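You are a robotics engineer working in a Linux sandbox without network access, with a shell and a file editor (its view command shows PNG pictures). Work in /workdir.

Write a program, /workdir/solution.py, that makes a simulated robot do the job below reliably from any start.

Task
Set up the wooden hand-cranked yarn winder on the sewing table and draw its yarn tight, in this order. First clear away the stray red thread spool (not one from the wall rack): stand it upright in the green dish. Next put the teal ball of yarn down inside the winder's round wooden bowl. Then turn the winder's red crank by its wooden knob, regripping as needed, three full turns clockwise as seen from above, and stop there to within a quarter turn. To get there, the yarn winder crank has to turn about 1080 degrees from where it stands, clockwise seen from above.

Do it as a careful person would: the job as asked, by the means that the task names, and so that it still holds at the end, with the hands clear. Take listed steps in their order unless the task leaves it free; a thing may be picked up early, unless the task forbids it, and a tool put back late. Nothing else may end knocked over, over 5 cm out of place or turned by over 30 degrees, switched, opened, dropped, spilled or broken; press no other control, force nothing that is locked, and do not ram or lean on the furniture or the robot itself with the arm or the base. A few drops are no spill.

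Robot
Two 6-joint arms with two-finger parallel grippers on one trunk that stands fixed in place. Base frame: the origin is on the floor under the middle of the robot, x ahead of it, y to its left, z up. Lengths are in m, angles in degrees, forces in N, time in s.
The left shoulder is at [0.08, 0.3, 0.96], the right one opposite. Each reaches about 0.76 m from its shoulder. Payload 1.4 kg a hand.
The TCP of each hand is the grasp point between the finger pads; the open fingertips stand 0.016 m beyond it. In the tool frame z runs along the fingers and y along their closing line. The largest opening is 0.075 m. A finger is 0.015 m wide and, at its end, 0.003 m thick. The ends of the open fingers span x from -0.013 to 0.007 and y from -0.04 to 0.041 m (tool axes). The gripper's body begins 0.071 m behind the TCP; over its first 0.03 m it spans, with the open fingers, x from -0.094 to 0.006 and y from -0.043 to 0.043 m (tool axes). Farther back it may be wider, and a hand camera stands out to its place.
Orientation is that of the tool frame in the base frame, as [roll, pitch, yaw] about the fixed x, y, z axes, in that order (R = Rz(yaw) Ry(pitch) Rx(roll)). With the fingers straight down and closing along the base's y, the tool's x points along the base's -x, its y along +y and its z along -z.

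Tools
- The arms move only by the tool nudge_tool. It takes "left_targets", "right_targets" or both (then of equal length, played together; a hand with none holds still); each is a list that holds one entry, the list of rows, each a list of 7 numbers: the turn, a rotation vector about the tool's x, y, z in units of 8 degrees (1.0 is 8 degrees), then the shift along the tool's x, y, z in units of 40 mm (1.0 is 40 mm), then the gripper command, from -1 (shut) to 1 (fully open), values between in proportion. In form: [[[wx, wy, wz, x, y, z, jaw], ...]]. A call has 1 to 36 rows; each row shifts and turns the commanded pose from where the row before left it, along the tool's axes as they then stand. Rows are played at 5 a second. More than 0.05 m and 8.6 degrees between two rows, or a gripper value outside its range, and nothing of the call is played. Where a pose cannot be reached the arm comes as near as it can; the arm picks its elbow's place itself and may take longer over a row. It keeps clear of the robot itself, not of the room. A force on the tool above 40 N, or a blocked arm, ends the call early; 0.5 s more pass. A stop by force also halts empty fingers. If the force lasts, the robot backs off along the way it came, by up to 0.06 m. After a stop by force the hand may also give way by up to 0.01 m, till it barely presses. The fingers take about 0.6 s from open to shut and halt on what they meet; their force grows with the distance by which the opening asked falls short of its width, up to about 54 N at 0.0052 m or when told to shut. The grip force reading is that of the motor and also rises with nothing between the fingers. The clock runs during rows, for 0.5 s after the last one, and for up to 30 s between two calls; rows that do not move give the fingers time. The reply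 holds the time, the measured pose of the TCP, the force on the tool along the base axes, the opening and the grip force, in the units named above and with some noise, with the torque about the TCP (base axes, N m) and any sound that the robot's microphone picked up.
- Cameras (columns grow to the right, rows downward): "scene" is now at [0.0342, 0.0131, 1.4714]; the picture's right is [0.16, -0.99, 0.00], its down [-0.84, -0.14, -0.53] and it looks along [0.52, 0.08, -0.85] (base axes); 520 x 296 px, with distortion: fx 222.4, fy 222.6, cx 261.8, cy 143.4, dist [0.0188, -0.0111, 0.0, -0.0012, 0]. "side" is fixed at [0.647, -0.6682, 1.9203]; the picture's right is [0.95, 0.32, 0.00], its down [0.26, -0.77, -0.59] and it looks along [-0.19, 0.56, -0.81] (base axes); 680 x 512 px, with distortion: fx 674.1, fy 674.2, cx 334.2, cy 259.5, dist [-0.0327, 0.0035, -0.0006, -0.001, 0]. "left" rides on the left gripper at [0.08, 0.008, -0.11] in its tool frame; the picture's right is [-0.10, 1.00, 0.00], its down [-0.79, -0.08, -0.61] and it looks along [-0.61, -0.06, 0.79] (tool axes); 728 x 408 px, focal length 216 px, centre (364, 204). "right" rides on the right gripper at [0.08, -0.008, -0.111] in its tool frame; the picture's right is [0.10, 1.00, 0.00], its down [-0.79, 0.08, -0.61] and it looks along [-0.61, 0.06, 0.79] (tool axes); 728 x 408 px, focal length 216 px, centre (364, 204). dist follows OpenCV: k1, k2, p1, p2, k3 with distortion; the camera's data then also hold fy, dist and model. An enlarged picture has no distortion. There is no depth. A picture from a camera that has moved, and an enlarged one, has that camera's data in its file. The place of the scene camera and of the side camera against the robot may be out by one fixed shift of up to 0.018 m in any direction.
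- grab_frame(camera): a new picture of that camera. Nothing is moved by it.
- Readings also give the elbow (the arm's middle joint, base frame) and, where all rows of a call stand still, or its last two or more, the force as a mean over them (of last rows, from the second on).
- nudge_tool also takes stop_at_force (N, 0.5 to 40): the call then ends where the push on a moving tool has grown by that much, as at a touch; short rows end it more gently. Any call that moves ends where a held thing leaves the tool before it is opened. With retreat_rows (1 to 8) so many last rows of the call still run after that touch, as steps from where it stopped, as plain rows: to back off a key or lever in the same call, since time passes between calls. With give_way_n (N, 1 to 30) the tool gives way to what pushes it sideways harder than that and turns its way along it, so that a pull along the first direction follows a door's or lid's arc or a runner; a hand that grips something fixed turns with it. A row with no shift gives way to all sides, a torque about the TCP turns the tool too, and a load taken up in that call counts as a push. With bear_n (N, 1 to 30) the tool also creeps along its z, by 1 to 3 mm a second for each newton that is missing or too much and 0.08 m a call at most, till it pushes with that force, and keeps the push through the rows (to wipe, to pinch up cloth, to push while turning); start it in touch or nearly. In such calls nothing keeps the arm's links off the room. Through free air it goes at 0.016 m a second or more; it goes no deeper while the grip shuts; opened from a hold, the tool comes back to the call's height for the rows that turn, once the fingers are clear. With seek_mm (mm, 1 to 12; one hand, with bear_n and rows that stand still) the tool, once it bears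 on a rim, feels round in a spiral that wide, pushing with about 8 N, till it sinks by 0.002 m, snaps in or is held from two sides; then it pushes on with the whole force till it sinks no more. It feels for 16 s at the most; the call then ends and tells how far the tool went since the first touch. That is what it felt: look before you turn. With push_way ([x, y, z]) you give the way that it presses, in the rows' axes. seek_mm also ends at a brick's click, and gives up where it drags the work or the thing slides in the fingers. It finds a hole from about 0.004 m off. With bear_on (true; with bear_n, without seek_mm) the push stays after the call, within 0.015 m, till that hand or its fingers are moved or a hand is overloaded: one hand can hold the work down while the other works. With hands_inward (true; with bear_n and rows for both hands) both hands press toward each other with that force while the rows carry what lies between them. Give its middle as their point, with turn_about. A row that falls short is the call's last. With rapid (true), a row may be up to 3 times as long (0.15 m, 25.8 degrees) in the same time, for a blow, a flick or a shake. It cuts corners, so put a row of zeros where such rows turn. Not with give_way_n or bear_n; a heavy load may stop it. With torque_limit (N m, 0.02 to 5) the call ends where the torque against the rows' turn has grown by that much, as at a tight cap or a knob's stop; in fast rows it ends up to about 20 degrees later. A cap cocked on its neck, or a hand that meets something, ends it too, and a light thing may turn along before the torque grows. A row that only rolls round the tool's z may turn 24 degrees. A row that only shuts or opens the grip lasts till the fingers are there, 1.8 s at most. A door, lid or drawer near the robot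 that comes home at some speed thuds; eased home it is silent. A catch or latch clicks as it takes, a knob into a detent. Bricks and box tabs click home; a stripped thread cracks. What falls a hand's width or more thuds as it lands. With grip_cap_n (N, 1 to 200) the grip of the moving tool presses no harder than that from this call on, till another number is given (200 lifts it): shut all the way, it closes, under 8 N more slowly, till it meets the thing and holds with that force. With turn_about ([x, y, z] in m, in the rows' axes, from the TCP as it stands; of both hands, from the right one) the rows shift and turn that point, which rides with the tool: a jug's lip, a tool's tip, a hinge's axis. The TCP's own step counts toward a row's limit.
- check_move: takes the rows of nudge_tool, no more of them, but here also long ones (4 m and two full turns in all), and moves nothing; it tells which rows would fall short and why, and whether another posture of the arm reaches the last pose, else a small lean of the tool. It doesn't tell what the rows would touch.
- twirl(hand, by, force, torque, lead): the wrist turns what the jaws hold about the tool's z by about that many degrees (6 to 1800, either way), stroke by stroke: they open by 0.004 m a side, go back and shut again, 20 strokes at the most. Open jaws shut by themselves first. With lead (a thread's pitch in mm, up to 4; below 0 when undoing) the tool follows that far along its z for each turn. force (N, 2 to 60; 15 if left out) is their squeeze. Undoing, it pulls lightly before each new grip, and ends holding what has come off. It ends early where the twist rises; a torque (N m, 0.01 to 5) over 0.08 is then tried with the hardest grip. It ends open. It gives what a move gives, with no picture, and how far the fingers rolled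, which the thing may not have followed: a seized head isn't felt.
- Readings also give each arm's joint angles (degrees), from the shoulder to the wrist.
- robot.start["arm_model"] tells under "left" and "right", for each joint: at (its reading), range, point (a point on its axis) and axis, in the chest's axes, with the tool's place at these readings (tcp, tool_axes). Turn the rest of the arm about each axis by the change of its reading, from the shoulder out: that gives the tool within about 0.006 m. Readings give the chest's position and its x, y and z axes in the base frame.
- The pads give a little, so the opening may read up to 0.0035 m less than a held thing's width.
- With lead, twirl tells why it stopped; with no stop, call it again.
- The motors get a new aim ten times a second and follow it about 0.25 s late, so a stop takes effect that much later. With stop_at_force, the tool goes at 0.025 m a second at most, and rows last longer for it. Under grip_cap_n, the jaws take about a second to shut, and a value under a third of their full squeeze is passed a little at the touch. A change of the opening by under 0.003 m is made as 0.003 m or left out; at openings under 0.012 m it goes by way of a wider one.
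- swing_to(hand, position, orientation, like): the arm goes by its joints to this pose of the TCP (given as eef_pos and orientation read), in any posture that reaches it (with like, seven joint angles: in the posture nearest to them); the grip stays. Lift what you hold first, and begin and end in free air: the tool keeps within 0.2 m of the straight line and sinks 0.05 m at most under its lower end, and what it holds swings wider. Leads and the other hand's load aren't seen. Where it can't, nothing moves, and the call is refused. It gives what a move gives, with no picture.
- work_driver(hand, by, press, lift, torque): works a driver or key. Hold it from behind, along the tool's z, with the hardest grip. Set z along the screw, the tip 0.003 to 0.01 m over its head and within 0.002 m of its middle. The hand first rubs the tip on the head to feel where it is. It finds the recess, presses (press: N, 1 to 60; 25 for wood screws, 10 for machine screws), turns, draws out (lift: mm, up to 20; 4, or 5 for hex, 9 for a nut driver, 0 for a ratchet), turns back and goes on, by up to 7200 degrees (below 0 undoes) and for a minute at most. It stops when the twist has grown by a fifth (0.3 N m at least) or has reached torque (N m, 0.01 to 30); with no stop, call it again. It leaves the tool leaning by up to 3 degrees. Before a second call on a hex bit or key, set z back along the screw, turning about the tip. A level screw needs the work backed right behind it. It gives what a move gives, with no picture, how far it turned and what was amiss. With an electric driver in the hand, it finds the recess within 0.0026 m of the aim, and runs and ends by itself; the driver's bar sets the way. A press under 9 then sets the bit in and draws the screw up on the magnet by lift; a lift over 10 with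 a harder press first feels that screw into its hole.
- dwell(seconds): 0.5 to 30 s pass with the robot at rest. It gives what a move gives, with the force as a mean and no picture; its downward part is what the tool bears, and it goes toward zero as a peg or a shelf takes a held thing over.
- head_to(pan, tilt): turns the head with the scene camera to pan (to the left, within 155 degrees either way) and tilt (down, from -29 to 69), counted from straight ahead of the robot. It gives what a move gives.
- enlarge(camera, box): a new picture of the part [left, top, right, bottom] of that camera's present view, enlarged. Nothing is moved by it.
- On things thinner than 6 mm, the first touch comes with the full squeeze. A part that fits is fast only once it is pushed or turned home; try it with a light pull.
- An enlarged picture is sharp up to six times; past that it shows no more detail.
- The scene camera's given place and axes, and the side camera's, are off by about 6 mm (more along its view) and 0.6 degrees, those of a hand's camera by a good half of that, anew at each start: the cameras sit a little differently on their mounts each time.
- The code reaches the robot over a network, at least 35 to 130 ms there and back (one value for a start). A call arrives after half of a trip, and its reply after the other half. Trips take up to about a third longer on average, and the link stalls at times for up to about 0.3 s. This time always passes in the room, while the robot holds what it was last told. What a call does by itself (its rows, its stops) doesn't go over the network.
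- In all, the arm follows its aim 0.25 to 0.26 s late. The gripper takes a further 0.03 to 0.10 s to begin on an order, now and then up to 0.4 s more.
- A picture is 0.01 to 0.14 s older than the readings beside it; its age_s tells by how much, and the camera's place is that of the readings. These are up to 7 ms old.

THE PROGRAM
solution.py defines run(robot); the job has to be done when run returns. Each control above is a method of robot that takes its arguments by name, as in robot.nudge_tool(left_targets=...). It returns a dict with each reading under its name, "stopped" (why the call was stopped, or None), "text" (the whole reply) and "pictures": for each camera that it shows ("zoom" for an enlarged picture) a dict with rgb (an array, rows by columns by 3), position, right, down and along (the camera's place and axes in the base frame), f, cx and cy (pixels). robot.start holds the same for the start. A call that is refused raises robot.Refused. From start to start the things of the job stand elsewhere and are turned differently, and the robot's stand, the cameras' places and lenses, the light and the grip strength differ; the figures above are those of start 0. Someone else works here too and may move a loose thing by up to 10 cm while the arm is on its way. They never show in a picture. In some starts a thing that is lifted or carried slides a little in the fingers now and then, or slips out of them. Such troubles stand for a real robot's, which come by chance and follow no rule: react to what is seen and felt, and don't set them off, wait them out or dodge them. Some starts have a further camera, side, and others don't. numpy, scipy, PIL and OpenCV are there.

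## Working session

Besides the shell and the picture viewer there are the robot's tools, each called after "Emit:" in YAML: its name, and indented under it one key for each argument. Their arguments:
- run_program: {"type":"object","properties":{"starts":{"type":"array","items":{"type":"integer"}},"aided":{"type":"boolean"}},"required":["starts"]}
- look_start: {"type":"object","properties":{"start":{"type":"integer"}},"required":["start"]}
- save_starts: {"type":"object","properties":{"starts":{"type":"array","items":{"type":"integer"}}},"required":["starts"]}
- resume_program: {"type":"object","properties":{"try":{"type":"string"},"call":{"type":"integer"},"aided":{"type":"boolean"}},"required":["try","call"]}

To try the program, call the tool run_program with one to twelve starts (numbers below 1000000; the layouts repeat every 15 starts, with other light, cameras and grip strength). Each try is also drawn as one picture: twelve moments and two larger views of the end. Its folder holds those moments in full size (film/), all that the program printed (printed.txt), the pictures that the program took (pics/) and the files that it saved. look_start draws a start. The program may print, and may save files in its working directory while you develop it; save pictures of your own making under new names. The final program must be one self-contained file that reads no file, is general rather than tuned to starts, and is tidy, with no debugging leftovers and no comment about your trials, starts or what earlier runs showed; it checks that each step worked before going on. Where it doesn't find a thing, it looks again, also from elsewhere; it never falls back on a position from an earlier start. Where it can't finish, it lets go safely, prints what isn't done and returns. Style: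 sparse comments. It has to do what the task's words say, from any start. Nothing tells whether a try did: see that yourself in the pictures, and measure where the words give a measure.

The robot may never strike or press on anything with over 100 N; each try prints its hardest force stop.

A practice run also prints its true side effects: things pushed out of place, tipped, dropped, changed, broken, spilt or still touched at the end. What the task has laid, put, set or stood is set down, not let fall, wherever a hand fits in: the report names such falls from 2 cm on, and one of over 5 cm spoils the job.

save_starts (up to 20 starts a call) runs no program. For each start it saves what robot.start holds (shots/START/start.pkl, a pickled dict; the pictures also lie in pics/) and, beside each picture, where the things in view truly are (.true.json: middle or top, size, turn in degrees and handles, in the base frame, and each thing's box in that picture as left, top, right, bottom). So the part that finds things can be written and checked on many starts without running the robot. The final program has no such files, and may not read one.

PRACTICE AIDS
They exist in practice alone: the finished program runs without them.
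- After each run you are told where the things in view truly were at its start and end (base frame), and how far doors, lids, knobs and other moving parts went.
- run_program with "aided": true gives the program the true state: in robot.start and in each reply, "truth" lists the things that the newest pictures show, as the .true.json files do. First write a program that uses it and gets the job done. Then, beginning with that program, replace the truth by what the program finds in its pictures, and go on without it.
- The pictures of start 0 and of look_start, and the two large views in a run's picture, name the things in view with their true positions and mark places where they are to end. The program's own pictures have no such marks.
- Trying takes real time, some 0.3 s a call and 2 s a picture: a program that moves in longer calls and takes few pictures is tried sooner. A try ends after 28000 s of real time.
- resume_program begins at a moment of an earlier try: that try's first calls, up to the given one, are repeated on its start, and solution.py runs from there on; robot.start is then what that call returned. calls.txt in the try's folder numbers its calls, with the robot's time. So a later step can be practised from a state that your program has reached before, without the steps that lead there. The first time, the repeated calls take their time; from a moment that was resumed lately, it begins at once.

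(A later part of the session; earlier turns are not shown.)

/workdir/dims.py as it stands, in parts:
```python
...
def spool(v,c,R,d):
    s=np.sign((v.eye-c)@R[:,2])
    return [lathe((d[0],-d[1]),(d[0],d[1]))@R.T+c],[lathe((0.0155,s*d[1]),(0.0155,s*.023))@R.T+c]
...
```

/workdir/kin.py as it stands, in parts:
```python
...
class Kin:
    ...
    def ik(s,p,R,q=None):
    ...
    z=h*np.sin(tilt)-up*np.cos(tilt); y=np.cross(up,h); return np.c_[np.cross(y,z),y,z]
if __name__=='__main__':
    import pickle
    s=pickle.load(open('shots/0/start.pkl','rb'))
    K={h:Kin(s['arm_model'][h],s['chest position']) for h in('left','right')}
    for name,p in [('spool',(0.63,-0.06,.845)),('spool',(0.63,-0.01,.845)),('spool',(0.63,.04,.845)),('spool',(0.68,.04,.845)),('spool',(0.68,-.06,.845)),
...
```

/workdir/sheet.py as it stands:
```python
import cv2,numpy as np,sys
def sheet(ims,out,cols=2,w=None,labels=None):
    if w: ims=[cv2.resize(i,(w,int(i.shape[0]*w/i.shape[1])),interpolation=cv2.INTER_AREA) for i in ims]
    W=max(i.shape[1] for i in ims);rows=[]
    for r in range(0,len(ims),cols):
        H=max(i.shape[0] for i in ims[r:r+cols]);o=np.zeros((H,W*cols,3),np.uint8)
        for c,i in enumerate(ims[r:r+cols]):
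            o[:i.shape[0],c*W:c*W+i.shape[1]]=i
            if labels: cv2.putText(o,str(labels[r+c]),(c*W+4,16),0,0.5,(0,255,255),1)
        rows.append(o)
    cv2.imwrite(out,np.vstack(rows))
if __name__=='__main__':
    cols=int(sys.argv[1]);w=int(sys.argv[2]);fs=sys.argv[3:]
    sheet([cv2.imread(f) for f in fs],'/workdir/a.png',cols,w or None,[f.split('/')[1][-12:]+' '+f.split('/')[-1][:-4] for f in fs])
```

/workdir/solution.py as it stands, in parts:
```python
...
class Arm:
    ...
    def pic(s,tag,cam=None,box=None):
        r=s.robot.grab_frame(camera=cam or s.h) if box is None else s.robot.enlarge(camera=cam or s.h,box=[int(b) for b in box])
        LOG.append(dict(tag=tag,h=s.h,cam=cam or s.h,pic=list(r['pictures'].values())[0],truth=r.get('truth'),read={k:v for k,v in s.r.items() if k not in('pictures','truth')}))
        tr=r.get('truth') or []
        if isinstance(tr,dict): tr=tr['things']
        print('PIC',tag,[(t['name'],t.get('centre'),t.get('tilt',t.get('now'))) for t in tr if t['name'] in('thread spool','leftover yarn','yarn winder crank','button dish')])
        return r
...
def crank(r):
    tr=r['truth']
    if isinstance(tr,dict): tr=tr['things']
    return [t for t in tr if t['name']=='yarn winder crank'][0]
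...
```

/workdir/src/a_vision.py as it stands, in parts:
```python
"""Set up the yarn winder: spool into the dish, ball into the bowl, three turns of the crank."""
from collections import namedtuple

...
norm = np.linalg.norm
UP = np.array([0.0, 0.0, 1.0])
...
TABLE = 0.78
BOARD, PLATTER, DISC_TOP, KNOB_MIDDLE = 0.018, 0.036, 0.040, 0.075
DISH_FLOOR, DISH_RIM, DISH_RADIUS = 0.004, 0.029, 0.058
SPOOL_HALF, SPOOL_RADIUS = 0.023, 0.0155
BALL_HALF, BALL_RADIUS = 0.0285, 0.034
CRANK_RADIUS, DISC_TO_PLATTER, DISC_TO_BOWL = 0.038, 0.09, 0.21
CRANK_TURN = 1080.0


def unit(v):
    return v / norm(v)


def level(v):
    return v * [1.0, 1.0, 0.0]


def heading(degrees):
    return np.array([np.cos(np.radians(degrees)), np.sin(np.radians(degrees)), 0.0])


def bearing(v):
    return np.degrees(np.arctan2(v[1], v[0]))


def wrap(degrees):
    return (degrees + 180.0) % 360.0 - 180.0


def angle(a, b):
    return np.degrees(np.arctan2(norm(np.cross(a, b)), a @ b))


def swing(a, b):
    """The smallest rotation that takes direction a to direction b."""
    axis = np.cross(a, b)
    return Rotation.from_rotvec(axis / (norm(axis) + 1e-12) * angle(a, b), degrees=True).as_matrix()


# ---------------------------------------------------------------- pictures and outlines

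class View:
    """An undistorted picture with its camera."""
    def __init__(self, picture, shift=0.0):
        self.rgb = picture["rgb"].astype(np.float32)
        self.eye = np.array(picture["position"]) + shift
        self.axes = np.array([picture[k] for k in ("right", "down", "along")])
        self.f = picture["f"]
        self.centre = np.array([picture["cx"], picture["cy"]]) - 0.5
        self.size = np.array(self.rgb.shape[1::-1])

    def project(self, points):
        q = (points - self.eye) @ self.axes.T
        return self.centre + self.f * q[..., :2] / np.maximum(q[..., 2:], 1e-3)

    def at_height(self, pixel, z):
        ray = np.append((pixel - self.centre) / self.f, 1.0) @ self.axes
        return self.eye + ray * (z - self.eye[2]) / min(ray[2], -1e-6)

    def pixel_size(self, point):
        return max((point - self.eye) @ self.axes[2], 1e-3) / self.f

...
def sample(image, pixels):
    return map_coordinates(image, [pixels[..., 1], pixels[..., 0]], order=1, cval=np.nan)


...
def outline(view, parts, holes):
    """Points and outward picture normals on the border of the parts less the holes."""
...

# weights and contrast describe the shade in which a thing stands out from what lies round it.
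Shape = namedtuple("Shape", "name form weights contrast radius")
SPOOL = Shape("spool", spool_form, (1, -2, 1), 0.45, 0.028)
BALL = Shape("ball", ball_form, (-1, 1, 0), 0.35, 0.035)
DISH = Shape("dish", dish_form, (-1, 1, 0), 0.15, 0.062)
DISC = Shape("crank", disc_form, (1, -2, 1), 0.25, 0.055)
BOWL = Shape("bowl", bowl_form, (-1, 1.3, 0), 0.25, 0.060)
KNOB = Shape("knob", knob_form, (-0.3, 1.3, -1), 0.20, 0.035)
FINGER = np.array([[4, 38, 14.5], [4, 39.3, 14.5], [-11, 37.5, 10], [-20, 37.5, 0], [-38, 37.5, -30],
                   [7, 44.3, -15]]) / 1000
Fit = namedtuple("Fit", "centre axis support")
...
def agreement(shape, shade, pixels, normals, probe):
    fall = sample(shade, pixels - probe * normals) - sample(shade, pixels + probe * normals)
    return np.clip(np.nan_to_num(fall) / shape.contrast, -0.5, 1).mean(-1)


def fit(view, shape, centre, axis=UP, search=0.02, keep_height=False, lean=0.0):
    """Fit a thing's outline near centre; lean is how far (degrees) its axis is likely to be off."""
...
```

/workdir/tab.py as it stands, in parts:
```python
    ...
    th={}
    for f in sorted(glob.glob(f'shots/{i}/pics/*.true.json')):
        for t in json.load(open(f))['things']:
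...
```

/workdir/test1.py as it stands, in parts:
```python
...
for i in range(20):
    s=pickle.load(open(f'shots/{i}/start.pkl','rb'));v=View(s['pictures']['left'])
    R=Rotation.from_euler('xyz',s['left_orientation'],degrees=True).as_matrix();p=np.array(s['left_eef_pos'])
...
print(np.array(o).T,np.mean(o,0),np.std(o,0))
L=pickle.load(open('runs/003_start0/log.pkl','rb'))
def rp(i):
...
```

```bash
cd /workdir && python3 - <<'E'
import re
s=open('src/a_vision.py').read()
s=s.replace('''        self.eye = np.array(picture["position"]) + shift
''','''        self.eye = np.array(picture["position"]) + shift
''')
s=s.replace('''# weights and contrast describe the shade in which a thing stands out from what lies round it.
Shape = namedtuple("Shape", "name form weights contrast radius")
SPOOL = Shape("spool", spool_form, (1, -2, 1), 0.45, 0.028)
BALL = Shape("ball", ball_form, (-1, 1, 0), 0.35, 0.035)
DISH = Shape("dish", dish_form, (-1, 1, 0), 0.15, 0.062)
DISC = Shape("crank", disc_form, (1, -2, 1), 0.25, 0.055)
BOWL = Shape("bowl", bowl_form, (-1, 1.3, 0), 0.25, 0.060)
KNOB = Shape("knob", knob_form, (-0.3, 1.3, -1), 0.20, 0.035)
''','''# weights and contrast give the shade in which a thing stands out from what lies round it;
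# hue is its log red/green and log green/blue less those of the table top.
Shape = namedtuple("Shape", "name form weights contrast radius hue", defaults=[None])
SPOOL = Shape("spool", spool_form, (1, -2, 1), 0.45, 0.028, (0.72, -0.41))
BALL = Shape("ball", ball_form, (-1, 1, 0), 0.35, 0.035, (-0.74, -0.26))
DISH = Shape("dish", dish_form, (-1, 1, 0), 0.15, 0.062, (-0.31, -0.17))
DISC = Shape("crank", disc_form, (1, -2, 1), 0.25, 0.055, (0.69, -0.12))
BOWL = Shape("bowl", bowl_form, (-1, 1.3, 0), 0.25, 0.060)
KNOB = Shape("knob", knob_form, (-0.3, 1.3, -1), 0.20, 0.035)
''')
s+='''

def best_place(view, shape, places, axis=UP):
    """The index of the place where the shape's outline suits the picture best."""
    shade, scores = view.shade(shape.weights), []
    for place in places:
        points, normals = outline(view, *shape.form(view, place, axis))
        probe = max(2.0, 0.003 / view.pixel_size(place))
        scores.append(agreement(shape, shade, view.project(points), normals, probe))
    return int(np.argmax(scores))


def patches(view, shape):
    """Pixels at the middles of patches with about the shape's hue and size, the likeliest first."""
    hue = np.dstack([view.shade((1, -1, 0)), view.shade((0, 1, -1))])
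    grid = np.array([(x, y, TABLE) for x in np.linspace(0.28, 0.55, 20) for y in np.linspace(-0.15, 0.35, 30)])
    hue -= [np.nanmedian(sample(hue[..., c], view.project(grid))) for c in (0, 1)]
    like = np.exp(-((hue - shape.hue) ** 2).sum(2) / (0.4 * norm(shape.hue)) ** 2)
    size = shape.radius / view.pixel_size(WORK_MIDDLE)
    score = cv2.GaussianBlur(like, (0, 0), 0.4 * size) - cv2.GaussianBlur(like, (0, 0), 1.2 * size)
    peak = (score > 0.03) & (score == cv2.dilate(score, np.ones((int(2 * size), int(2 * size)))))
    return np.argwhere(peak)[np.argsort(-score[peak]), ::-1]


class Camera:
    def __init__(self, robot, name):
        self.robot, self.name = robot, name
        self.frame = View(robot.start["pictures"][name])
        self.shift = np.zeros(3)

    def zoom(self, centre, radius):
        """A new picture that shows everything within radius of centre."""
        size = self.frame.size
        half = size * np.clip(radius / self.frame.pixel_size(centre) / size[1], 1 / 12, 1 / 2)
        middle = np.clip(self.frame.project(centre), half, size - half)
        box = [int(round(edge)) for edge in (*(middle - half), *(middle + half))]
        return View(self.robot.enlarge(camera=self.name, box=box)["pictures"]["zoom"], self.shift)
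'''
s=s.replace('''CRANK_TURN = 1080.0
''','''WORK_MIDDLE = np.array([0.47, 0.07, TABLE])
CRANK_TURN = 1080.0
''')
open('src/a_vision.py','w').write(s)
E
cat > src/b_arm.py <<'E'


# ---------------------------------------------------------------- the arms

class Trouble(Exception):
    """Something did not go as planned."""


class Pose(namedtuple("Pose", "point azimuth tilt")):
    """A hand that closes level, its fingers leaning by tilt from straight down toward azimuth."""

    @property
    def axes(self):
        (c, s, _), (down, ahead, _) = heading(self.azimuth), heading(self.tilt)
        return np.array([[-c * down, -s, c * ahead], [-s * down, c, s * ahead], [-ahead, 0.0, -down]])

    def moved(self, by):
        return self._replace(point=self.point + by)

    def back(self, distance):
        return self.moved(-distance * self.axes[:, 2])

    def raised_to(self, z):
        return self.moved(UP * max(z - self.point[2], 0.0))

    def turned(self, pivot, degrees):
        point = pivot + Rotation.from_euler("z", degrees, degrees=True).apply(self.point - pivot)
        return Pose(point, self.azimuth + degrees, self.tilt)


def between(start, end, stride, pivot=None):
    """Poses from start (left out) to end: in a straight line, or round an upright axis through pivot."""
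    turn = abs(end.azimuth - start.azimuth) + abs(end.tilt - start.tilt)
    count = int(max(norm(end.point - start.point) / stride, turn / 6)) + 1
    if pivot is None:
        pivot, sweep = start.point, 0.0
    else:
        sweep = wrap(bearing(end.point - pivot) - bearing(start.point - pivot))
    end = end.turned(pivot, -sweep)
    return [Pose(*(a + (b - a) * t for a, b in zip(start, end))).turned(pivot, sweep * t)
            for t in np.arange(1, count + 1) / count]


# Balls (x, y, z, radius in the tool frame) round the fingers, the body, the wrist and the camera.
HAND = np.array([[-3, 40, 8, 8], [-3, -40, 8, 8], [-10, 44, -20, 16], [-10, -44, -20, 16],
                 [-25, 42, -58, 28], [-25, -42, -58, 28], [-72, 25, -92, 28], [-72, -25, -92, 28],
                 [-44, 0, -150, 55], [45, 0, -135, 16], [87, 0, -119, 19]]) / 1000


def clearance(pose, obstacles):
    """The hand's distance from the table, the robot's stand and obstacles (x, y, radius, top)."""
    centres = pose.point + HAND[:, :3] @ pose.axes.T
    posts = np.array([(0.06, 0.3, 0.06, 1.0), (0.06, -0.3, 0.06, 1.0), *obstacles])
    aside = np.c_[norm(centres[:, None, :2] - posts[:, :2], axis=2) - posts[:, 2], centres[:, 0] - 0.16]
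    above = centres[:, 2:] - np.append(posts[:, 3], 0.85)
    gaps = np.hypot(aside.clip(0), above.clip(0)).min(1) - HAND[:, 3]
    return min(gaps.min(), (centres[4:, 2] - HAND[4:, 3]).min() - TABLE)


class Arm:
    OPEN = 0.075

    def __init__(self, robot, side):
        self.robot, self.side = robot, side
        self.base = np.array(robot.start["chest position"]) + robot.start["arm_model"][side]["point"][0]
        self.base[2] = robot.start["chest position"][2]
        self.parking = Pose(self.base + [0.25, 0.6 * self.base[1], 0.0], 0.0, 10.0)
        self.camera, self.mount = Camera(robot, side), None
        self.camera_error, self.calibration = np.zeros(3), 0.0
        self.read(robot.start)
        self.take_aim_from_reading()
        self.opening = self.gap

    def read(self, reply):
        self.at = np.array(reply[f"{self.side}_eef_pos"])
        self.axes = Rotation.from_euler("xyz", reply[f"{self.side}_orientation"], degrees=True).as_matrix()
        self.gap = reply[f"{self.side}_finger_gap"]
        frame = self.camera.frame
        self.mount = self.mount or ((frame.eye - self.at) @ self.axes, frame.axes @ self.axes)
        frame.eye, frame.axes = self.at + self.axes @ self.mount[0], self.mount[1] @ self.axes.T
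        self.camera.shift = self.axes @ self.camera_error

    def take_aim_from_reading(self):
        azimuth = self.facing(self.at) + wrap(bearing(self.axes[:, 1]) - 90 - self.facing(self.at))
        tilt = bearing([-self.axes[2, 2], self.axes[:, 2] @ heading(azimuth)])
        self.aim, self.aim_axes = Pose(self.at, azimuth, tilt), self.axes

    def facing(self, point):
        return bearing(point - self.base)

    def ease(self, pose):
        """How well a pose lies within the arm's range: 0 at its border, 1 far inside."""
        upper, lower = 0.264, 0.2523
        x, _, z = pose.axes.T
        wrist = pose.point - 0.166 * z - 0.044 * x - self.base
        out = unit(level(wrist))
        link = unit((z @ out) * out + z[2] * UP)
        wrist = wrist - 0.074 * link - 0.02 * out
        span = norm(wrist)
        bend = np.arccos(np.clip((span ** 2 - upper ** 2 - lower ** 2) / (2 * upper * lower), -1, 1))
        forearm = bearing([wrist[2], wrist @ out]) + bearing([lower + upper * np.cos(bend), upper * np.sin(bend)])
        pitch = 166.2 - bearing([-link[2], link @ out]) - forearm
        roll = angle(x, link[2] * out - (link @ out) * UP)
        return min((0.508 - span) / 0.03, (wrist @ out - 0.08) / 0.06, (85 - abs(pitch)) / 15,
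                   (75 - angle(z, link)) / 20, (112 - roll) / 15, 1.0)

    def cost(self, poses, obstacles):
        """Low for poses that are easy to reach and leave room round the hand; infinite if they are not."""
        ease = min(self.ease(pose) for pose in poses)
        room = min(clearance(pose, obstacles) for pose in poses) if ease > 0 else 0.0
        if room <= 0:
            return np.inf
        askew = poses[0].azimuth - self.facing(poses[0].point)
        return (1 - ease) ** 2 + 2 * max(1 - room / 0.025, 0) ** 2 + (askew / 100) ** 2

    def play(self, poses, **options):
        for first in range(0, len(poses), 36):
            rows, aim, axes = [], self.aim, self.aim_axes
            for pose in poses[first:first + 36]:
                turn = Rotation.from_matrix(axes.T @ pose.axes).as_rotvec(degrees=True)
                shift = (pose.point - aim.point) @ axes
                rows.append([*(turn / 8).tolist(), *(shift / 0.04).tolist(), 2 * self.opening / self.OPEN - 1])
                aim, axes = pose, pose.axes
            reply = self.robot.nudge_tool(**{f"{self.side}_targets": [rows]}, **options)
            self.aim, self.aim_axes = aim, axes
            self.read(reply)
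            if reply["stopped"]:
                self.take_aim_from_reading()
                raise Trouble(f"the {self.side} arm stopped: {reply['stopped']}")

    def slide(self, to, stride=0.012):
        self.play(between(self.aim, to, stride))

    def reach(self, point, tolerance=0.0025, tries=3):
        """Bring the measured TCP to a point nearby; the soft joints leave it short of its aim."""
        for _ in range(tries):
            if norm(point - self.at) > tolerance:
                self.slide(self.aim.moved(point - self.at))

    def travel(self, goal, obstacles, load=0.0):
        """Go to a pose by the lowest way that clears the obstacles; load hangs that far under the TCP."""
        for height in np.arange(TABLE + 0.09, TABLE + 0.21, 0.015):
            start, end = self.aim.raised_to(height), goal.raised_to(height)
            across = between(start, end, 0.025, self.base)
            if all(clearance(p.moved(-UP * load), obstacles) > 0.025 for p in across):
                break
        self.play(between(self.aim, start, 0.02) + [start] + across + between(end, goal, 0.015))

    def set_jaws(self, opening, **options):
        self.opening = opening
        self.play([self.aim] * 4, **options)

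    def calibrate(self):
        """Take the camera's error out, so that the open fingers are seen where they are read."""
        if self.calibration > 0.6:
            return
        pair = [(FINGER * [1, side, 1]) @ self.axes.T for side in (-1, 1)]
        shape = Shape("fingers", lambda view, centre, axis: ([centre + f for f in pair], []), [-1 / 3] * 3, 0.4, 0.03)
        seen = fit(self.camera.zoom(self.at, 0.05), shape, self.at, search=0.01)
        if seen.support > max(self.calibration, 0.4):
            self.calibration = seen.support
            self.camera_error = self.camera_error + (self.at - seen.centre) @ self.axes
            self.camera.shift = self.axes @ self.camera_error

    def see(self, shape, expected, search, lean=4.0, least=0.45):
        view = self.camera.zoom(expected.centre, shape.radius + search)
        seen = fit(view, shape, expected.centre, expected.axis, search, lean=lean)
        if seen.support < least:
            raise Trouble(f"the {shape.name} is not where it was")
        return seen

    def levelled(self, seen):
        """Where to move to meet an upright thing; the hand leans off its reading by as much as the thing seems to."""
        return self.at + swing(seen.axis, UP) @ (seen.centre - self.at)
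E
cat > src/c_job.py <<'E'


# ---------------------------------------------------------------- what is where

def lying(spool):
    return abs(spool.axis[2]) < 0.7


def depth(shape, axis):
    """How far the spool or the ball reaches down from its centre."""
    down, aside = abs(axis[2]), norm(level(axis))
    if shape is SPOOL:
        return SPOOL_HALF * down + SPOOL_RADIUS * aside
    return np.hypot(BALL_HALF * down, BALL_RADIUS * aside)


def knob_at(disc, degrees):
    return disc.centre + swing(UP, disc.axis) @ (CRANK_RADIUS * heading(degrees) + (KNOB_MIDDLE - DISC_TOP) * UP)


class Scene:
    """The things of the job as they were last seen."""

    def __init__(self, robot, arms):
        self.robot, self.arms = robot, arms
        self.head, self.pan = Camera(robot, "scene"), None
        self.things = {}
        self.crank_angle = None

    def __getitem__(self, shape):
        return self.things[shape]

    def on_winder(self, distance):
        disc = self[DISC].centre
        return disc + distance * unit(level(self[BOWL].centre - disc))

    def floor(self, point):
        """The height of whatever lies under a point."""
        tops = [(self.on_winder(0), 0.052, DISC_TOP), (self.on_winder(DISC_TO_PLATTER), 0.036, PLATTER)]
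        tops += [(self.on_winder(d), 0.065, BOARD) for d in np.linspace(0, DISC_TO_BOWL, 8)]
        if DISH in self.things:
            tops.append((self[DISH].centre, DISH_RADIUS, DISH_FLOOR))
        return TABLE + next((top for centre, radius, top in tops if norm(level(point - centre)) < radius), 0.0)

    def obstacles(self, apart_from=None):
        """Upright cylinders round all that stands on the table, less those round a given point."""
        if BOWL not in self.things:
            return [(*WORK_MIDDLE[:2], 0.1, TABLE + 0.06)]
        posts = [(self.on_winder(d), 0.07, BOARD) for d in np.linspace(0, DISC_TO_BOWL, 4)]
        posts += [(self.on_winder(DISC_TO_PLATTER), 0.036, PLATTER), (self[DISC].centre, 0.052, DISC_TOP),
                  (self[BOWL].centre, 0.051, 0.048), (knob_at(self[DISC], self.crank_angle), 0.012, 0.095)]
        behind = np.cross(self.on_winder(1) - self.on_winder(0), UP)
        posts.append((self.on_winder(0.14) + 0.04 * behind * np.sign(behind[0]), 0.012, 0.12))  # the yarn guide
        for shape, radius, top in ((DISH, DISH_RADIUS, DISH_RIM), (BALL, BALL_RADIUS, BALL_HALF), (SPOOL, 0.02, SPOOL_HALF)):
            if shape in self.things:
                posts.append((self[shape].centre, radius, self[shape].centre[2] - TABLE + top))
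        return [(*centre[:2], radius, TABLE + top) for centre, radius, top in posts
                if apart_from is None or norm(level(centre - apart_from)) > radius]

    def cameras(self):
        """The head's camera turned three ways, then those of the free hands over the table."""
        for pan in (5, 30, -20):
            if pan != self.pan:
                self.robot.head_to(pan=pan, tilt=57)
                self.pan, self.head.frame = pan, View(self.robot.grab_frame(camera="scene")["pictures"]["scene"])
            yield self.head
        for arm in self.arms:
            if arm.opening > 0:
                azimuth = arm.facing(WORK_MIDDLE)
                arm.travel(Pose(arm.base + 0.38 * heading(azimuth) + 0.03 * UP, azimuth, 15.0), self.obstacles())
                yield arm.camera
                arm.travel(arm.parking, self.obstacles())

    def survey(self, *shapes):
        missing = list(shapes)
        for camera in self.cameras():
            overview = camera.zoom(WORK_MIDDLE, 0.3)
            while missing and self.find(camera, overview, missing[0]):
                missing.pop(0)
            if not missing:
                return
        raise Trouble(f"cannot find the {missing[0].name}")

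    def resting(self, view, pixel, height):
        """The point on a pixel's ray that lies so high above whatever is under it."""
        for top in (DISC_TOP, PLATTER, BOARD, DISH_FLOOR, 0.0):
            point = view.at_height(pixel, TABLE + top + height)
            if self.floor(point) >= TABLE + top:
                return point

    def guesses(self, view, shape, pixel):
        """The ways in which the shape could rest at a pixel."""
        if shape is DISC:
            return [(view.at_height(pixel, TABLE + DISC_TOP), UP)]
        if shape is DISH:
            return [(view.at_height(pixel, TABLE + 0.02) - (0.02 - DISH_FLOOR) * UP, UP)]
        axes = [UP] + [heading(a) for a in range(0, 180, 30) if shape is SPOOL]
        return [(self.resting(view, pixel, depth(shape, axis)), axis) for axis in axes]

    def find(self, camera, overview, shape):
        pixels = [p for p in patches(overview, shape) if within_work(overview.at_height(p, TABLE + 0.02))]
        for pixel in pixels[:4]:
            guesses = self.guesses(overview, shape, pixel)
            view = camera.zoom(guesses[0][0], shape.radius + 0.03)
            fits = [fit(view, shape, centre, axis, keep_height=True, lean=0 if axis is UP else 15) for centre, axis in guesses]
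            seen = max(fits, key=lambda f: f.support)
            if seen.support > 0.55 and (shape is not DISC or self.find_winder(camera, overview, view, seen)):
                self.things[shape] = seen._replace(axis=unit(level(seen.axis)) if lying(seen) else UP)
                return True
        return False

    def find_winder(self, camera, overview, view, disc):
        places = [disc.centre + DISC_TO_BOWL * heading(a) + (BOARD - DISC_TOP) * UP for a in np.arange(0, 360, 1.5)]
        place = places[best_place(overview, BOWL, places)]
        bowl = fit(camera.zoom(place, 0.08), BOWL, place, search=0.01, keep_height=True)
        if BOWL not in self.things and bowl.support < 0.45:
            return False
        self.things.setdefault(BOWL, bowl)
        degrees = np.arange(0.0, 360.0, 4.0)
        self.note_crank(degrees[best_place(view, KNOB, [knob_at(disc, a) for a in degrees])])
        return True

    def note_crank(self, degrees):
        """Keep the knob's bearing as one continuous number over all turns."""
        before = degrees if self.crank_angle is None else self.crank_angle
        self.crank_angle = before + wrap(degrees - before)

    def holds(self, holder, shape):
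        thing = self[shape]
        return norm(level(thing.centre - self[holder].centre)) < 0.025 and not lying(thing)


def within_work(point):
    return 0.22 < point[0] < 0.8 and -0.35 < point[1] < 0.45


# ---------------------------------------------------------------- the job

# force: the squeeze; widths: openings that show a hold; lean: how far from upright it may be set down.
Grip = namedtuple("Grip", "force widths lean release")
GRIPS = {SPOOL: Grip(25, (0.02, 0.04), 15, 0.055), BALL: Grip(15, (0.025, 0.07), 40, Arm.OPEN)}
TILTS = range(-35, 66, 5)
STANDOFF, HOVER, ABOVE_CENTRE = 0.11, 0.065, 0.005


class Job:
    def __init__(self, robot):
        self.robot = robot
        self.arms = [Arm(robot, side) for side in ("left", "right")]
        self.scene = Scene(robot, self.arms)
        self.crank_goal = None
        self.steps = [("stand the spool in the dish", lambda: self.transfer(SPOOL, DISH)),
                      ("put the ball in the bowl", lambda: self.transfer(BALL, BOWL)),
                      ("turn the crank three turns", self.wind)]
        self.left_to_do = self.steps

    def check(self):
        """Look at the table with the hands clear and note which steps are still to do."""
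        self.clear_hands()
        self.scene.survey(DISC, DISH, BALL, SPOOL)
        if self.crank_goal is None:
            self.crank_goal = self.scene.crank_angle - CRANK_TURN
        done = (self.scene.holds(DISH, SPOOL), self.scene.holds(BOWL, BALL),
                self.scene.crank_angle - self.crank_goal < 30)
        self.left_to_do = [step for step, ok in zip(self.steps, done) if not ok]

    def clear_hands(self):
        for arm in self.arms:
            if norm(arm.aim.point - arm.parking.point) > 0.02:
                if arm.opening == 0:
                    arm.set_jaws(Arm.OPEN)
                if arm.at[2] < TABLE + 0.095 and arm.aim.tilt > 20:
                    arm.slide(arm.aim.back(0.06))
                arm.opening = Arm.OPEN
                arm.travel(arm.parking, self.scene.obstacles())

    # ---- spool and ball

    def easiest(self, arm, poses, lift):
        """The cost and the pose of the best of some poses at one point, with the ways in and out."""
        obstacles = self.scene.obstacles(apart_from=poses[0].point)
        rated = [(arm.cost([p, p.back(0.04), p.back(STANDOFF), p.moved(lift * UP)], obstacles), p) for p in poses]
        return min(rated, key=lambda r: r[0])

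    def all_round(self, arm, point, tilt):
        return [Pose(point, arm.facing(point) + askew, tilt) for askew in range(-105, 106, 15)]

    def plan_release(self, arm, shape, floor):
        point = floor + (depth(shape, UP) + ABOVE_CENTRE) * UP
        return [self.easiest(arm, self.all_round(arm, point, tilt), HOVER) for tilt in TILTS]

    def choose_release(self, options, shape, upright_tilt):
        """The cheapest option, given the hand's tilt at which the held thing is upright."""
        def total(option):
            lean = abs(wrap(2 * (option[1].tilt - upright_tilt)) / 2) / GRIPS[shape].lean
            return option[0] + lean ** 2 if lean <= 1 else np.inf
        best = min(options, key=total)
        return total(best), best[1]

    def plan_grasp(self, shape, holder):
        thing, plans = self.scene[shape], []
        point = thing.centre + ABOVE_CENTRE * UP
        for arm in self.arms:
            releases = self.plan_release(arm, shape, self.scene[holder].centre)
            for tilt in TILTS:
                poses = self.all_round(arm, point, tilt)
                if lying(thing):
                    askew = [wrap(bearing(way * thing.axis) - arm.facing(point)) for way in (1, -1)]
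                    poses = [Pose(point, arm.facing(point) + a, tilt) for a in askew]
                cost, grasp = self.easiest(arm, poses, 0.05)
                cost += self.choose_release(releases, shape, tilt + 90 * lying(thing))[0]
                plans.append((cost + ((tilt - 35) / 100) ** 2, arm, grasp))
        cost, arm, grasp = min(plans, key=lambda plan: plan[0])
        if cost == np.inf:
            raise Trouble(f"no hand can take the {shape.name} to the {holder.name}")
        return arm, grasp

    def transfer(self, shape, holder):
        arm, grasp = self.plan_grasp(shape, holder)
        held = self.pick(arm, grasp, shape)
        self.deliver(arm, shape, held, holder)

    def pick(self, arm, grasp, shape):
        """Take hold of a thing and lift it; returns its place in the tool frame."""
        thing, grip = self.scene[shape], GRIPS[shape]
        arm.travel(grasp.back(STANDOFF), self.scene.obstacles())
        arm.calibrate()
        lean = 8 if shape is SPOOL else 0
        for search, back in ((0.035, 0.055), (0.012, 0.03), (0.01, 0.0), (0.01, 0.0)):
            thing = arm.see(shape, thing, search, lean)
            arm.reach(thing.centre + ABOVE_CENTRE * UP - back * grasp.axes[:, 2])
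        held = Fit((thing.centre - arm.at) @ arm.axes, thing.axis @ arm.axes, thing.support)
        arm.set_jaws(0.0, grip_cap_n=grip.force)
        arm.play([arm.aim] * 4)
        self.confirm_hold(arm, shape)
        del self.scene.things[shape]
        arm.slide(arm.aim.moved(0.045 * UP))
        return self.in_hand(arm, shape, held)

    def confirm_hold(self, arm, shape):
        low, high = GRIPS[shape].widths
        if not low < arm.gap < high:
            raise Trouble(f"the {shape.name} is not in the hand")

    def in_hand(self, arm, shape, held):
        self.confirm_hold(arm, shape)
        expected = Fit(arm.at + arm.axes @ held.centre, arm.axes @ held.axis, held.support)
        seen = arm.see(shape, expected, 0.012, lean=15 if shape is SPOOL else 0, least=0.0)
        if seen.support < 0.4:
            return held
        return Fit((seen.centre - arm.at) @ arm.axes, seen.axis @ arm.axes, seen.support)

    def deliver(self, arm, shape, held, holder):
        upright_tilt = bearing([-held.axis[2], -held.axis[0]])
        cost, release = self.choose_release(self.plan_release(arm, shape, self.scene[holder].centre), shape, upright_tilt)
        if cost == np.inf:
            raise Trouble(f"the {holder.name} is out of reach")
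        hover = release.moved(HOVER * UP - 0.02 * heading(release.azimuth))
        arm.travel(hover, self.scene.obstacles(), load=0.02)
        arm.reach(hover.point, tolerance=0.008, tries=1)
        target = arm.see(holder, self.scene[holder], 0.035)
        held = self.in_hand(arm, shape, held)
        axis = swing(target.axis, UP) @ arm.axes @ held.axis
        point = arm.levelled(target) + depth(shape, axis) * UP - swing(target.axis, UP) @ arm.axes @ held.centre
        arm.reach(point + 0.035 * UP)
        self.set_down(arm, shape, point)

    def set_down(self, arm, shape, point):
        """Lower the held thing until the hand stops following, and let go."""
        arm.reach(point + 0.008 * UP)
        for _ in range(8):
            before = arm.at[2]
            arm.slide(arm.aim.moved(-0.004 * UP))
            if before - arm.at[2] < 0.0015 and arm.at[2] < point[2] + 0.006:
                break
        self.confirm_hold(arm, shape)
        arm.set_jaws(GRIPS[shape].release)
        arm.slide(arm.aim.back(0.08) if arm.aim.tilt > 0 else arm.aim.moved(0.06 * UP))

    # ---- crank

    def plan_stroke(self, arms):
        """The arm, its first pose and the sweep for the next stroke; the hand turns along with the crank."""
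        disc, knob = self.scene[DISC], knob_at(self.scene[DISC], self.scene.crank_angle)
        obstacles, rest, plans = self.scene.obstacles(apart_from=knob), self.scene.crank_angle - self.crank_goal, []
        for arm, tilt, most in product(arms, range(40, 71, 5), range(20, 81, 10)):
            sweep = min(most, rest)
            middle = Pose(knob, 0.0, tilt).turned(disc.centre, -sweep / 2)
            middle = middle._replace(azimuth=arm.facing(middle.point))
            poses = [middle.turned(disc.centre, sweep * t) for t in (0, 0.25, -0.25, -0.5, 0.5)]
            plans.append((arm.cost(poses, obstacles) + 40 / sweep + (tilt / 150) ** 2, arm, poses[-1], sweep))
        cost, *plan = min(plans, key=lambda plan: plan[0])
        if cost == np.inf:
            raise Trouble("the knob is out of reach")
        return plan

    def see_knob(self, arm, search):
        """Find the crank in the hand's camera; returns its disc and the knob's place."""
        disc = self.scene[DISC]
        view = arm.camera.zoom(disc.centre + 0.02 * UP, 0.055 + search)
        disc = fit(view, DISC, disc.centre, disc.axis, search, lean=4)
        if disc.support < 0.45:
            raise Trouble("the crank is not where it was")
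        degrees = self.scene.crank_angle + np.arange(-40, 41, 2)
        self.scene.note_crank(degrees[best_place(view, KNOB, [knob_at(disc, a) for a in degrees], disc.axis)])
        self.scene.things[DISC] = disc
        return knob_at(disc, self.scene.crank_angle)

    def wind(self):
        arm, start, sweep = self.plan_stroke(self.arms)
        arm.travel(start.back(0.09), self.scene.obstacles())
        arm.calibrate()
        arm.opening = 0.052
        for search, back in ((0.035, 0.045), (0.012, 0.0)):
            arm.reach(self.see_knob(arm, search) - back * start.axes[:, 2])
        while True:
            arm.reach(self.see_knob(arm, 0.012), tolerance=0.004, tries=2)
            self.stroke(arm, sweep)
            if self.scene.crank_angle - self.crank_goal < 8:
                break
            _, start, sweep = self.plan_stroke([arm])
            arm.slide(start)
        arm.slide(arm.aim.back(0.07))

    def stroke(self, arm, sweep):
        pivot = self.scene[DISC].centre
        arm.set_jaws(0.0, grip_cap_n=35)
        if not 0.014 < arm.gap < 0.032:
            raise Trouble("the knob is not in the hand")
        end = arm.aim._replace(point=arm.at).turned(pivot, -sweep)
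        try:
            before = bearing(arm.at - pivot)
            arm.play(between(arm.aim, end, 0.005, pivot))
        finally:
            self.scene.crank_angle += wrap(bearing(arm.at - pivot) - before)
        arm.set_jaws(0.052)


def run(robot):
    job = Job(robot)
    for _ in range(12):
        try:
            job.check()
            if not job.left_to_do:
                print("Done.")
                return
            job.left_to_do[0][1]()
        except (Trouble, robot.Refused) as trouble:
            print(f"Trouble: {trouble}")
    print("Not done:", ", ".join(name for name, _ in job.left_to_do))
E
sed -i 's/^from collections import namedtuple/from collections import namedtuple\nfrom itertools import product/' src/a_vision.py
cat > build.py <<'E'
import sys
s=''.join(open('src/'+f).read() for f in('a_vision.py','b_arm.py','c_job.py'))
open('core.py','w').write(s)
if len(sys.argv)>1: s+=''.join(open('src/'+a+'.py').read() for a in sys.argv[1:])
open('solution.py','w').write(s)
E
python3 build.py && cat > t_plan.py <<'E'
import pickle,json,glob,time
from core import *
import kin
np.set_printoptions(precision=3,suppress=True,linewidth=200)
class R: pass
def mk(i):
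    r=R();r.start=pickle.load(open(f'shots/{i}/start.pkl','rb'));j=Job(r)
    th={}
    for f in sorted(glob.glob(f'shots/{i}/pics/*.true.json')):
        for t in json.load(open(f))['things']:
            if t['name']=='thread spool' and t['centre'][1]>.35: continue
            th.setdefault(t['name'],t)
    F=lambda c,z=None:Fit(np.array([c[0],c[1],z or c[2]]),UP,1)
    j.scene.things={DISC:F(th['yarn winder crank']['pivot'],.82),BOWL:F(th['yarn bowl']['top']),DISH:F(th['button dish']['centre'],.784),BALL:F(th['leftover yarn']['centre']),SPOOL:F(th['thread spool']['centre'])}
    j.scene.crank_angle=180.;j.crank_goal=-900.
    return j
if __name__=='__main__':
  for i in range(15):
    j=mk(i);T=dict(j.scene.things);o=[]
    v=View(j.robot.start['pictures']['scene'])
    for sh in(DISC,DISH,BALL,SPOOL):
        ps=[v.at_height(p,T[sh].centre[2]) for p in patches(v,sh)];ps=[p for p in ps if within_work(p)]
        o.append([k for k,p in enumerate(ps) if np.linalg.norm(p-T[sh].centre)<.04])
    print(i,o,end=' ')
    for sh,ho in((SPOOL,DISH),(BALL,BOWL)):
        t=time.time();arm,g=j.plan_grasp(sh,ho);c,r=j.choose_release(j.plan_release(arm,sh,T[ho].centre),sh,g.tilt)
        K=kin.Kin(j.robot.start['arm_model'][arm.side],j.robot.start['chest position'])
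        ok=all(K.ik(p.point,p.axes)[1]<1e-3 for p in(g,r,g.back(.11)))
        print('|',arm.side,'az %.0f tilt %d e%.2f r%.3f -> az %.0f tilt %d e%.2f r%.3f'%(g.azimuth-arm.facing(g.point),g.tilt,arm.ease(g),clearance(g,j.scene.obstacles(g.point)),r.azimuth-arm.facing(r.point),r.tilt,arm.ease(r),clearance(r,j.scene.obstacles(r.point))),ok,'%.1fs'%(time.time()-t),end='')
        j.scene.things[sh]=Fit(T[ho].centre+.025*UP,UP,1)
    print()
    if i in(0,1,2,12,14):
        o=[]
        while j.scene.crank_angle>-900+8:
            a,p,s=j.plan_stroke(j.arms if not o else [a]);o.append((a.side[0],p.tilt,int(s)));j.scene.crank_angle-=s
        print('   ',len(o),o[:7])
  print([a.ease(a.parking) for a in j.arms],j.arms[0].parking)
E
python3 t_plan.py
```

```text
0 [[0], [0], [0], [9]] | right az 15 tilt 50 e1.00 r0.023 -> az 0 tilt 50 e1.00 r0.023 True 0.7s| left az 0 tilt 50 e1.00 r0.025 -> az 0 tilt 50 e1.00 r0.035 True 0.7s
    14 [('r', 45, 80), ('r', 55, 80), ('r', 55, 80), ('r', 50, 80), ('r', 40, 80), ('r', 55, 80), ('r', 55, 80)]
1 [[0], [0], [0], [14]] | right az 15 tilt 50 e1.00 r0.025 -> az 0 tilt 50 e0.85 r0.023 True 0.6s| left az 0 tilt 45 e1.00 r0.038 -> az 0 tilt 45 e1.00 r0.034 True 0.6s
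    14 [('r', 50, 80), ('r', 60, 80), ('r', 60, 80), ('r', 50, 80), ('r', 45, 80), ('r', 60, 80), ('r', 60, 80)]
2 [[0], [0], [0], [18]] | right az 15 tilt 55 e0.88 r0.026 -> az 0 tilt 50 e0.68 r0.023 True 0.6s| left az 0 tilt 40 e1.00 r0.050 -> az 0 tilt 40 e1.00 r0.032 True 0.6s
    14 [('r', 60, 80), ('r', 65, 80), ('r', 65, 80), ('r', 55, 80), ('r', 50, 80), ('r', 65, 80), ('r', 65, 80)]
3 [[0], [0], [0], [11]] | right az 15 tilt 50 e1.00 r0.025 -> az 0 tilt 50 e1.00 r0.023 True 0.6s| left az 0 tilt 40 e1.00 r0.026 -> az 0 tilt 45 e1.00 r0.034 True 0.6s
4 [[], [0], [0], [14]] | right az 15 tilt 50 e1.00 r0.025 -> az 0 tilt 50 e1.00 r0.023 True 0.7s| left az 15 tilt 45 e1.00 r0.034 -> az 0 tilt 45 e1.00 r0.034 True 0.6s
5 [[0], [0], [0], [11]] | right az 15 tilt 50 e1.00 r0.023 -> az 0 tilt 50 e1.00 r0.023 True 0.6s| left az 0 tilt 50 e1.00 r0.025 -> az 0 tilt 50 e1.00 r0.035 True 0.7s
6 [[0], [0], [0], [12]] | left az 30 tilt 50 e1.00 r0.014 -> az 0 tilt 50 e1.00 r0.023 True 0.7s| left az 0 tilt 40 e1.00 r0.050 -> az 0 tilt 40 e1.00 r0.032 True 0.6s
7 [[0], [0], [0], [11]] | right az 15 tilt 50 e1.00 r0.025 -> az 0 tilt 50 e1.00 r0.023 True 0.6s| left az 0 tilt 45 e1.00 r0.038 -> az 15 tilt 45 e1.00 r0.026 True 0.6s
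8 [[0], [0], [0], [12]] | right az 15 tilt 50 e1.00 r0.025 -> az 0 tilt 50 e1.00 r0.023 True 0.6s| left az 0 tilt 45 e1.00 r0.038 -> az 0 tilt 45 e1.00 r0.034 True 0.7s
9 [[0], [0], [0], [19]] | right az 15 tilt 55 e0.88 r0.026 -> az 0 tilt 50 e1.00 r0.023 True 0.7s| left az 0 tilt 40 e1.00 r0.050 -> az 0 tilt 40 e1.00 r0.032 True 0.6s
10 [[0], [0], [0], [12]] | right az 15 tilt 50 e1.00 r0.025 -> az 0 tilt 50 e1.00 r0.023 True 0.6s| left az 0 tilt 45 e1.00 r0.038 -> az 0 tilt 45 e1.00 r0.034 True 0.6s
11 [[0], [0], [0], [17]] | right az 15 tilt 55 e0.88 r0.026 -> az 0 tilt 50 e1.00 r0.023 True 0.6s| left az 0 tilt 40 e1.00 r0.050 -> az 0 tilt 40 e1.00 r0.032 True 0.7s
12 [[0], [0], [0], [17]] | left az 30 tilt 60 e0.53 r0.014 -> az -30 tilt 50 e1.00 r0.023 True 0.7s| left az 15 tilt 50 e1.00 r0.025 -> az 0 tilt 50 e1.00 r0.031 True 0.6s
    20 [('r', 65, 70), ('r', 65, 40), ('r', 70, 50), ('r', 70, 50), ('r', 65, 50), ('r', 65, 70), ('r', 60, 70)]
13 [[0], [0], [0], [12]] | right az 15 tilt 50 e1.00 r0.025 -> az 0 tilt 50 e1.00 r0.023 True 0.6s| left az 0 tilt 45 e1.00 r0.038 -> az 0 tilt 45 e1.00 r0.034 True 0.6s
14 [[0], [0], [0], [14]] | right az 15 tilt 55 e0.84 r0.021 -> az 0 tilt 50 e1.00 r0.023 True 0.6s| left az -30 tilt 45 e1.00 r0.023 -> az -15 tilt 55 e0.83 r0.029 True 0.6s
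    15 [('r', 60, 80), ('r', 65, 70), ('r', 65, 70), ('r', 65, 80), ('r', 55, 80), ('r', 65, 80), ('r', 65, 60)]
[1.0, 1.0] Pose(point=array([0.31, 0.48, 0.96]), azimuth=0.0, tilt=10.0)
```

```bash
cd /workdir && ls runs/003_start0/pics | head -12; ls runs/003_start0/pics | wc -l; cat runs/003_start0/pics/$(ls runs/003_start0/pics | grep zoom.json | head -1); head -8 runs/003_start0/calls.txt; df -h . | tail -1; du -sh runs/*
```

```text
000_left.json
000_left.png
000_right.json
000_right.png
000_scene.json
000_scene.png
000_side.json
000_side.png
001_zoom.json
001_zoom.png
002_zoom.json
002_zoom.png
152
{"position": [0.647, -0.6682, 1.9203], "right": [0.9464, 0.323, 0.0], "down": [0.2615, -0.7662, -0.5869], "along": [-0.1896, 0.5555, -0.8096], "f": 3999.6, "cx": -251.2, "cy": -282.2, "age_s": 0.035}1 0.1 s enlarge
2 0.2 s enlarge
3 0.4 s enlarge
4 0.5 s enlarge
5 0.6 s enlarge
6 0.7 s enlarge
7 0.9 s enlarge
8 1.2 s enlarge
/dev/vda        252G  1.7G   80G   2% /
16M	runs/002_start0
97M	runs/003_start0
37M	runs/004_start0
```

```bash
cd /workdir && cat > src/dev.py <<'E'


# ---- DEV TAIL
import pickle as _pk, traceback as _tb
np.set_printoptions(precision=4, suppress=True, linewidth=200)
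_LOG = []; _N = dict(pic=0, call=0, truth=None)
_fit = fit
def _tr(name):
    T = _N['truth'] or []
    key = {'spool': 'thread spool', 'ball': 'leftover yarn', 'dish': 'button dish', 'crank': 'yarn winder crank', 'bowl': 'yarn bowl'}.get(name)
    return [(t.get('centre', t.get('top')), t.get('tilt', t.get('now'))) for t in T if t['name'] == key and t.get('centre', [0, 0])[1] < 0.4]
def fit(view, shape, centre, axis=UP, search=0.02, keep_height=False, lean=0.0):
    r = _fit(view, shape, centre, axis, search, keep_height, lean)
    pts = outline(view, *shape.form(view, r.centre, r.axis))[0]
    _LOG.append(dict(pic=view.no, shape=shape.name, guess=centre, gaxis=axis, search=search, keep=keep_height, lean=lean, centre=r.centre, axis=r.axis, support=r.support, eye=view.eye, px=view.project(pts), truth=_N['truth']))
    if not (keep_height and axis is not UP and r.support < 0.5):
        print(f"  fit#{view.no} {shape.name} s={r.support:.2f} c={r.centre} d={np.round((r.centre-centre)*1000,1)} ax={np.round(r.axis,2)}", _tr(shape.name) or '')
    return r
_vi = View.__init__
def _vinit(s, *a, **k):
    _vi(s, *a, **k); s.no = _N['pic']
View.__init__ = _vinit
_nc = Scene.note_crank
def _note(s, d):
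    _nc(s, d); print(f"  crank {s.crank_angle:.0f}")
Scene.note_crank = _note
_pg = Job.plan_grasp
def _plan(s, *a):
    r = _pg(s, *a); print('PLAN', r[0].side, r[1]); return r
Job.plan_grasp = _plan
_pl = Arm.play
def _play(s, poses, **k):
    try: _pl(s, poses, **k)
    finally: print(f"{_N['call']} t={_N['t']} {s.side[0]} n={len(poses)} at={s.at} off={np.round((s.at-s.aim.point)*1000,1)} az={s.aim.azimuth:.0f} ti={s.aim.tilt:.0f} rot={np.degrees(Rotation.from_matrix(s.axes@s.aim_axes.T).magnitude()):.1f} gap={s.gap} F={_N['r'][s.side+'_ft_force']}", _N['extra'] or '')
Arm.play = _play
class _Proxy:
    def __init__(s, r): s.r = r; s.start = r.start; s.Refused = r.Refused
    def __getattr__(s, n):
        def f(**k):
            r = getattr(s.r, n)(**k); _N['call'] += 1
            if r.get('pictures'):
                _N['pic'] += 1; t = r.get('truth'); _N['truth'] = t['things'] if isinstance(t, dict) else t
            if n == 'nudge_tool':
                _N['t'] = r['t']; _N['r'] = r
                _N['extra'] = [l for l in r['text'].split('\n') if not l.startswith(('left_', 'right_', 'chest', 'head', 't:')) and 'allow a turn' not in l]
            return r
        return f
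_run = run
def run(robot):
    try: _main(_Proxy(robot))
    except Exception: _tb.print_exc(); print(_tb.format_exc())
    finally: _pk.dump(_LOG, open('log.pkl', 'wb'))
def _main(robot): _run(robot)
E
cat > src/dev_survey.py <<'E'
def _main(robot):
    job = Job(robot)
    job.check()
    print([n for n, _ in job.left_to_do])
E
cat > show.py <<'E'
"""python3 show.py RUN cols width pic-numbers/ranges : pictures with fitted outlines -> a.png"""
import sys,glob,pickle,cv2,numpy as np,os
from sheet import sheet
def pic(run,n,L=None):
    f=sorted(glob.glob(f'{run}/pics/{n:03d}_*.png'))[0];im=cv2.imread(f)
    if L is None: L=pickle.load(open(run+'/log.pkl','rb')) if os.path.exists(run+'/log.pkl') else []
    fs=[l for l in L if l['pic']==n];lab=str(n)
    for name in dict.fromkeys(l['shape'] for l in fs):
        l=max((l for l in fs if l['shape']==name),key=lambda l:l['support']);lab+=f" {name} {l['support']:.2f}"
        for p in l['px']: cv2.circle(im,(int(round(p[0])),int(round(p[1]))),1,(255,0,255),-1)
    return im,lab
def find(r): return sorted(glob.glob(f'runs/*{r}*'))[-1] if not os.path.isdir(r) else r
if __name__=='__main__':
    ims=[];labs=[];cols,w=int(sys.argv[1]),int(sys.argv[2])
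    for a in sys.argv[3:]:
        if not a.replace('-','').isdigit(): run=find(a);continue
        x=list(map(int,a.split('-')))
        for n in range(x[0],x[-1]+1):
            try: i,l=pic(run,n)
            except IndexError: continue
            ims.append(i);labs.append(run.split('_')[-1][5:]+':'+l)
    sheet(ims,'a.png',cols,w,labs)
E
python3 build.py dev dev_survey
```

```text
(no output)
```

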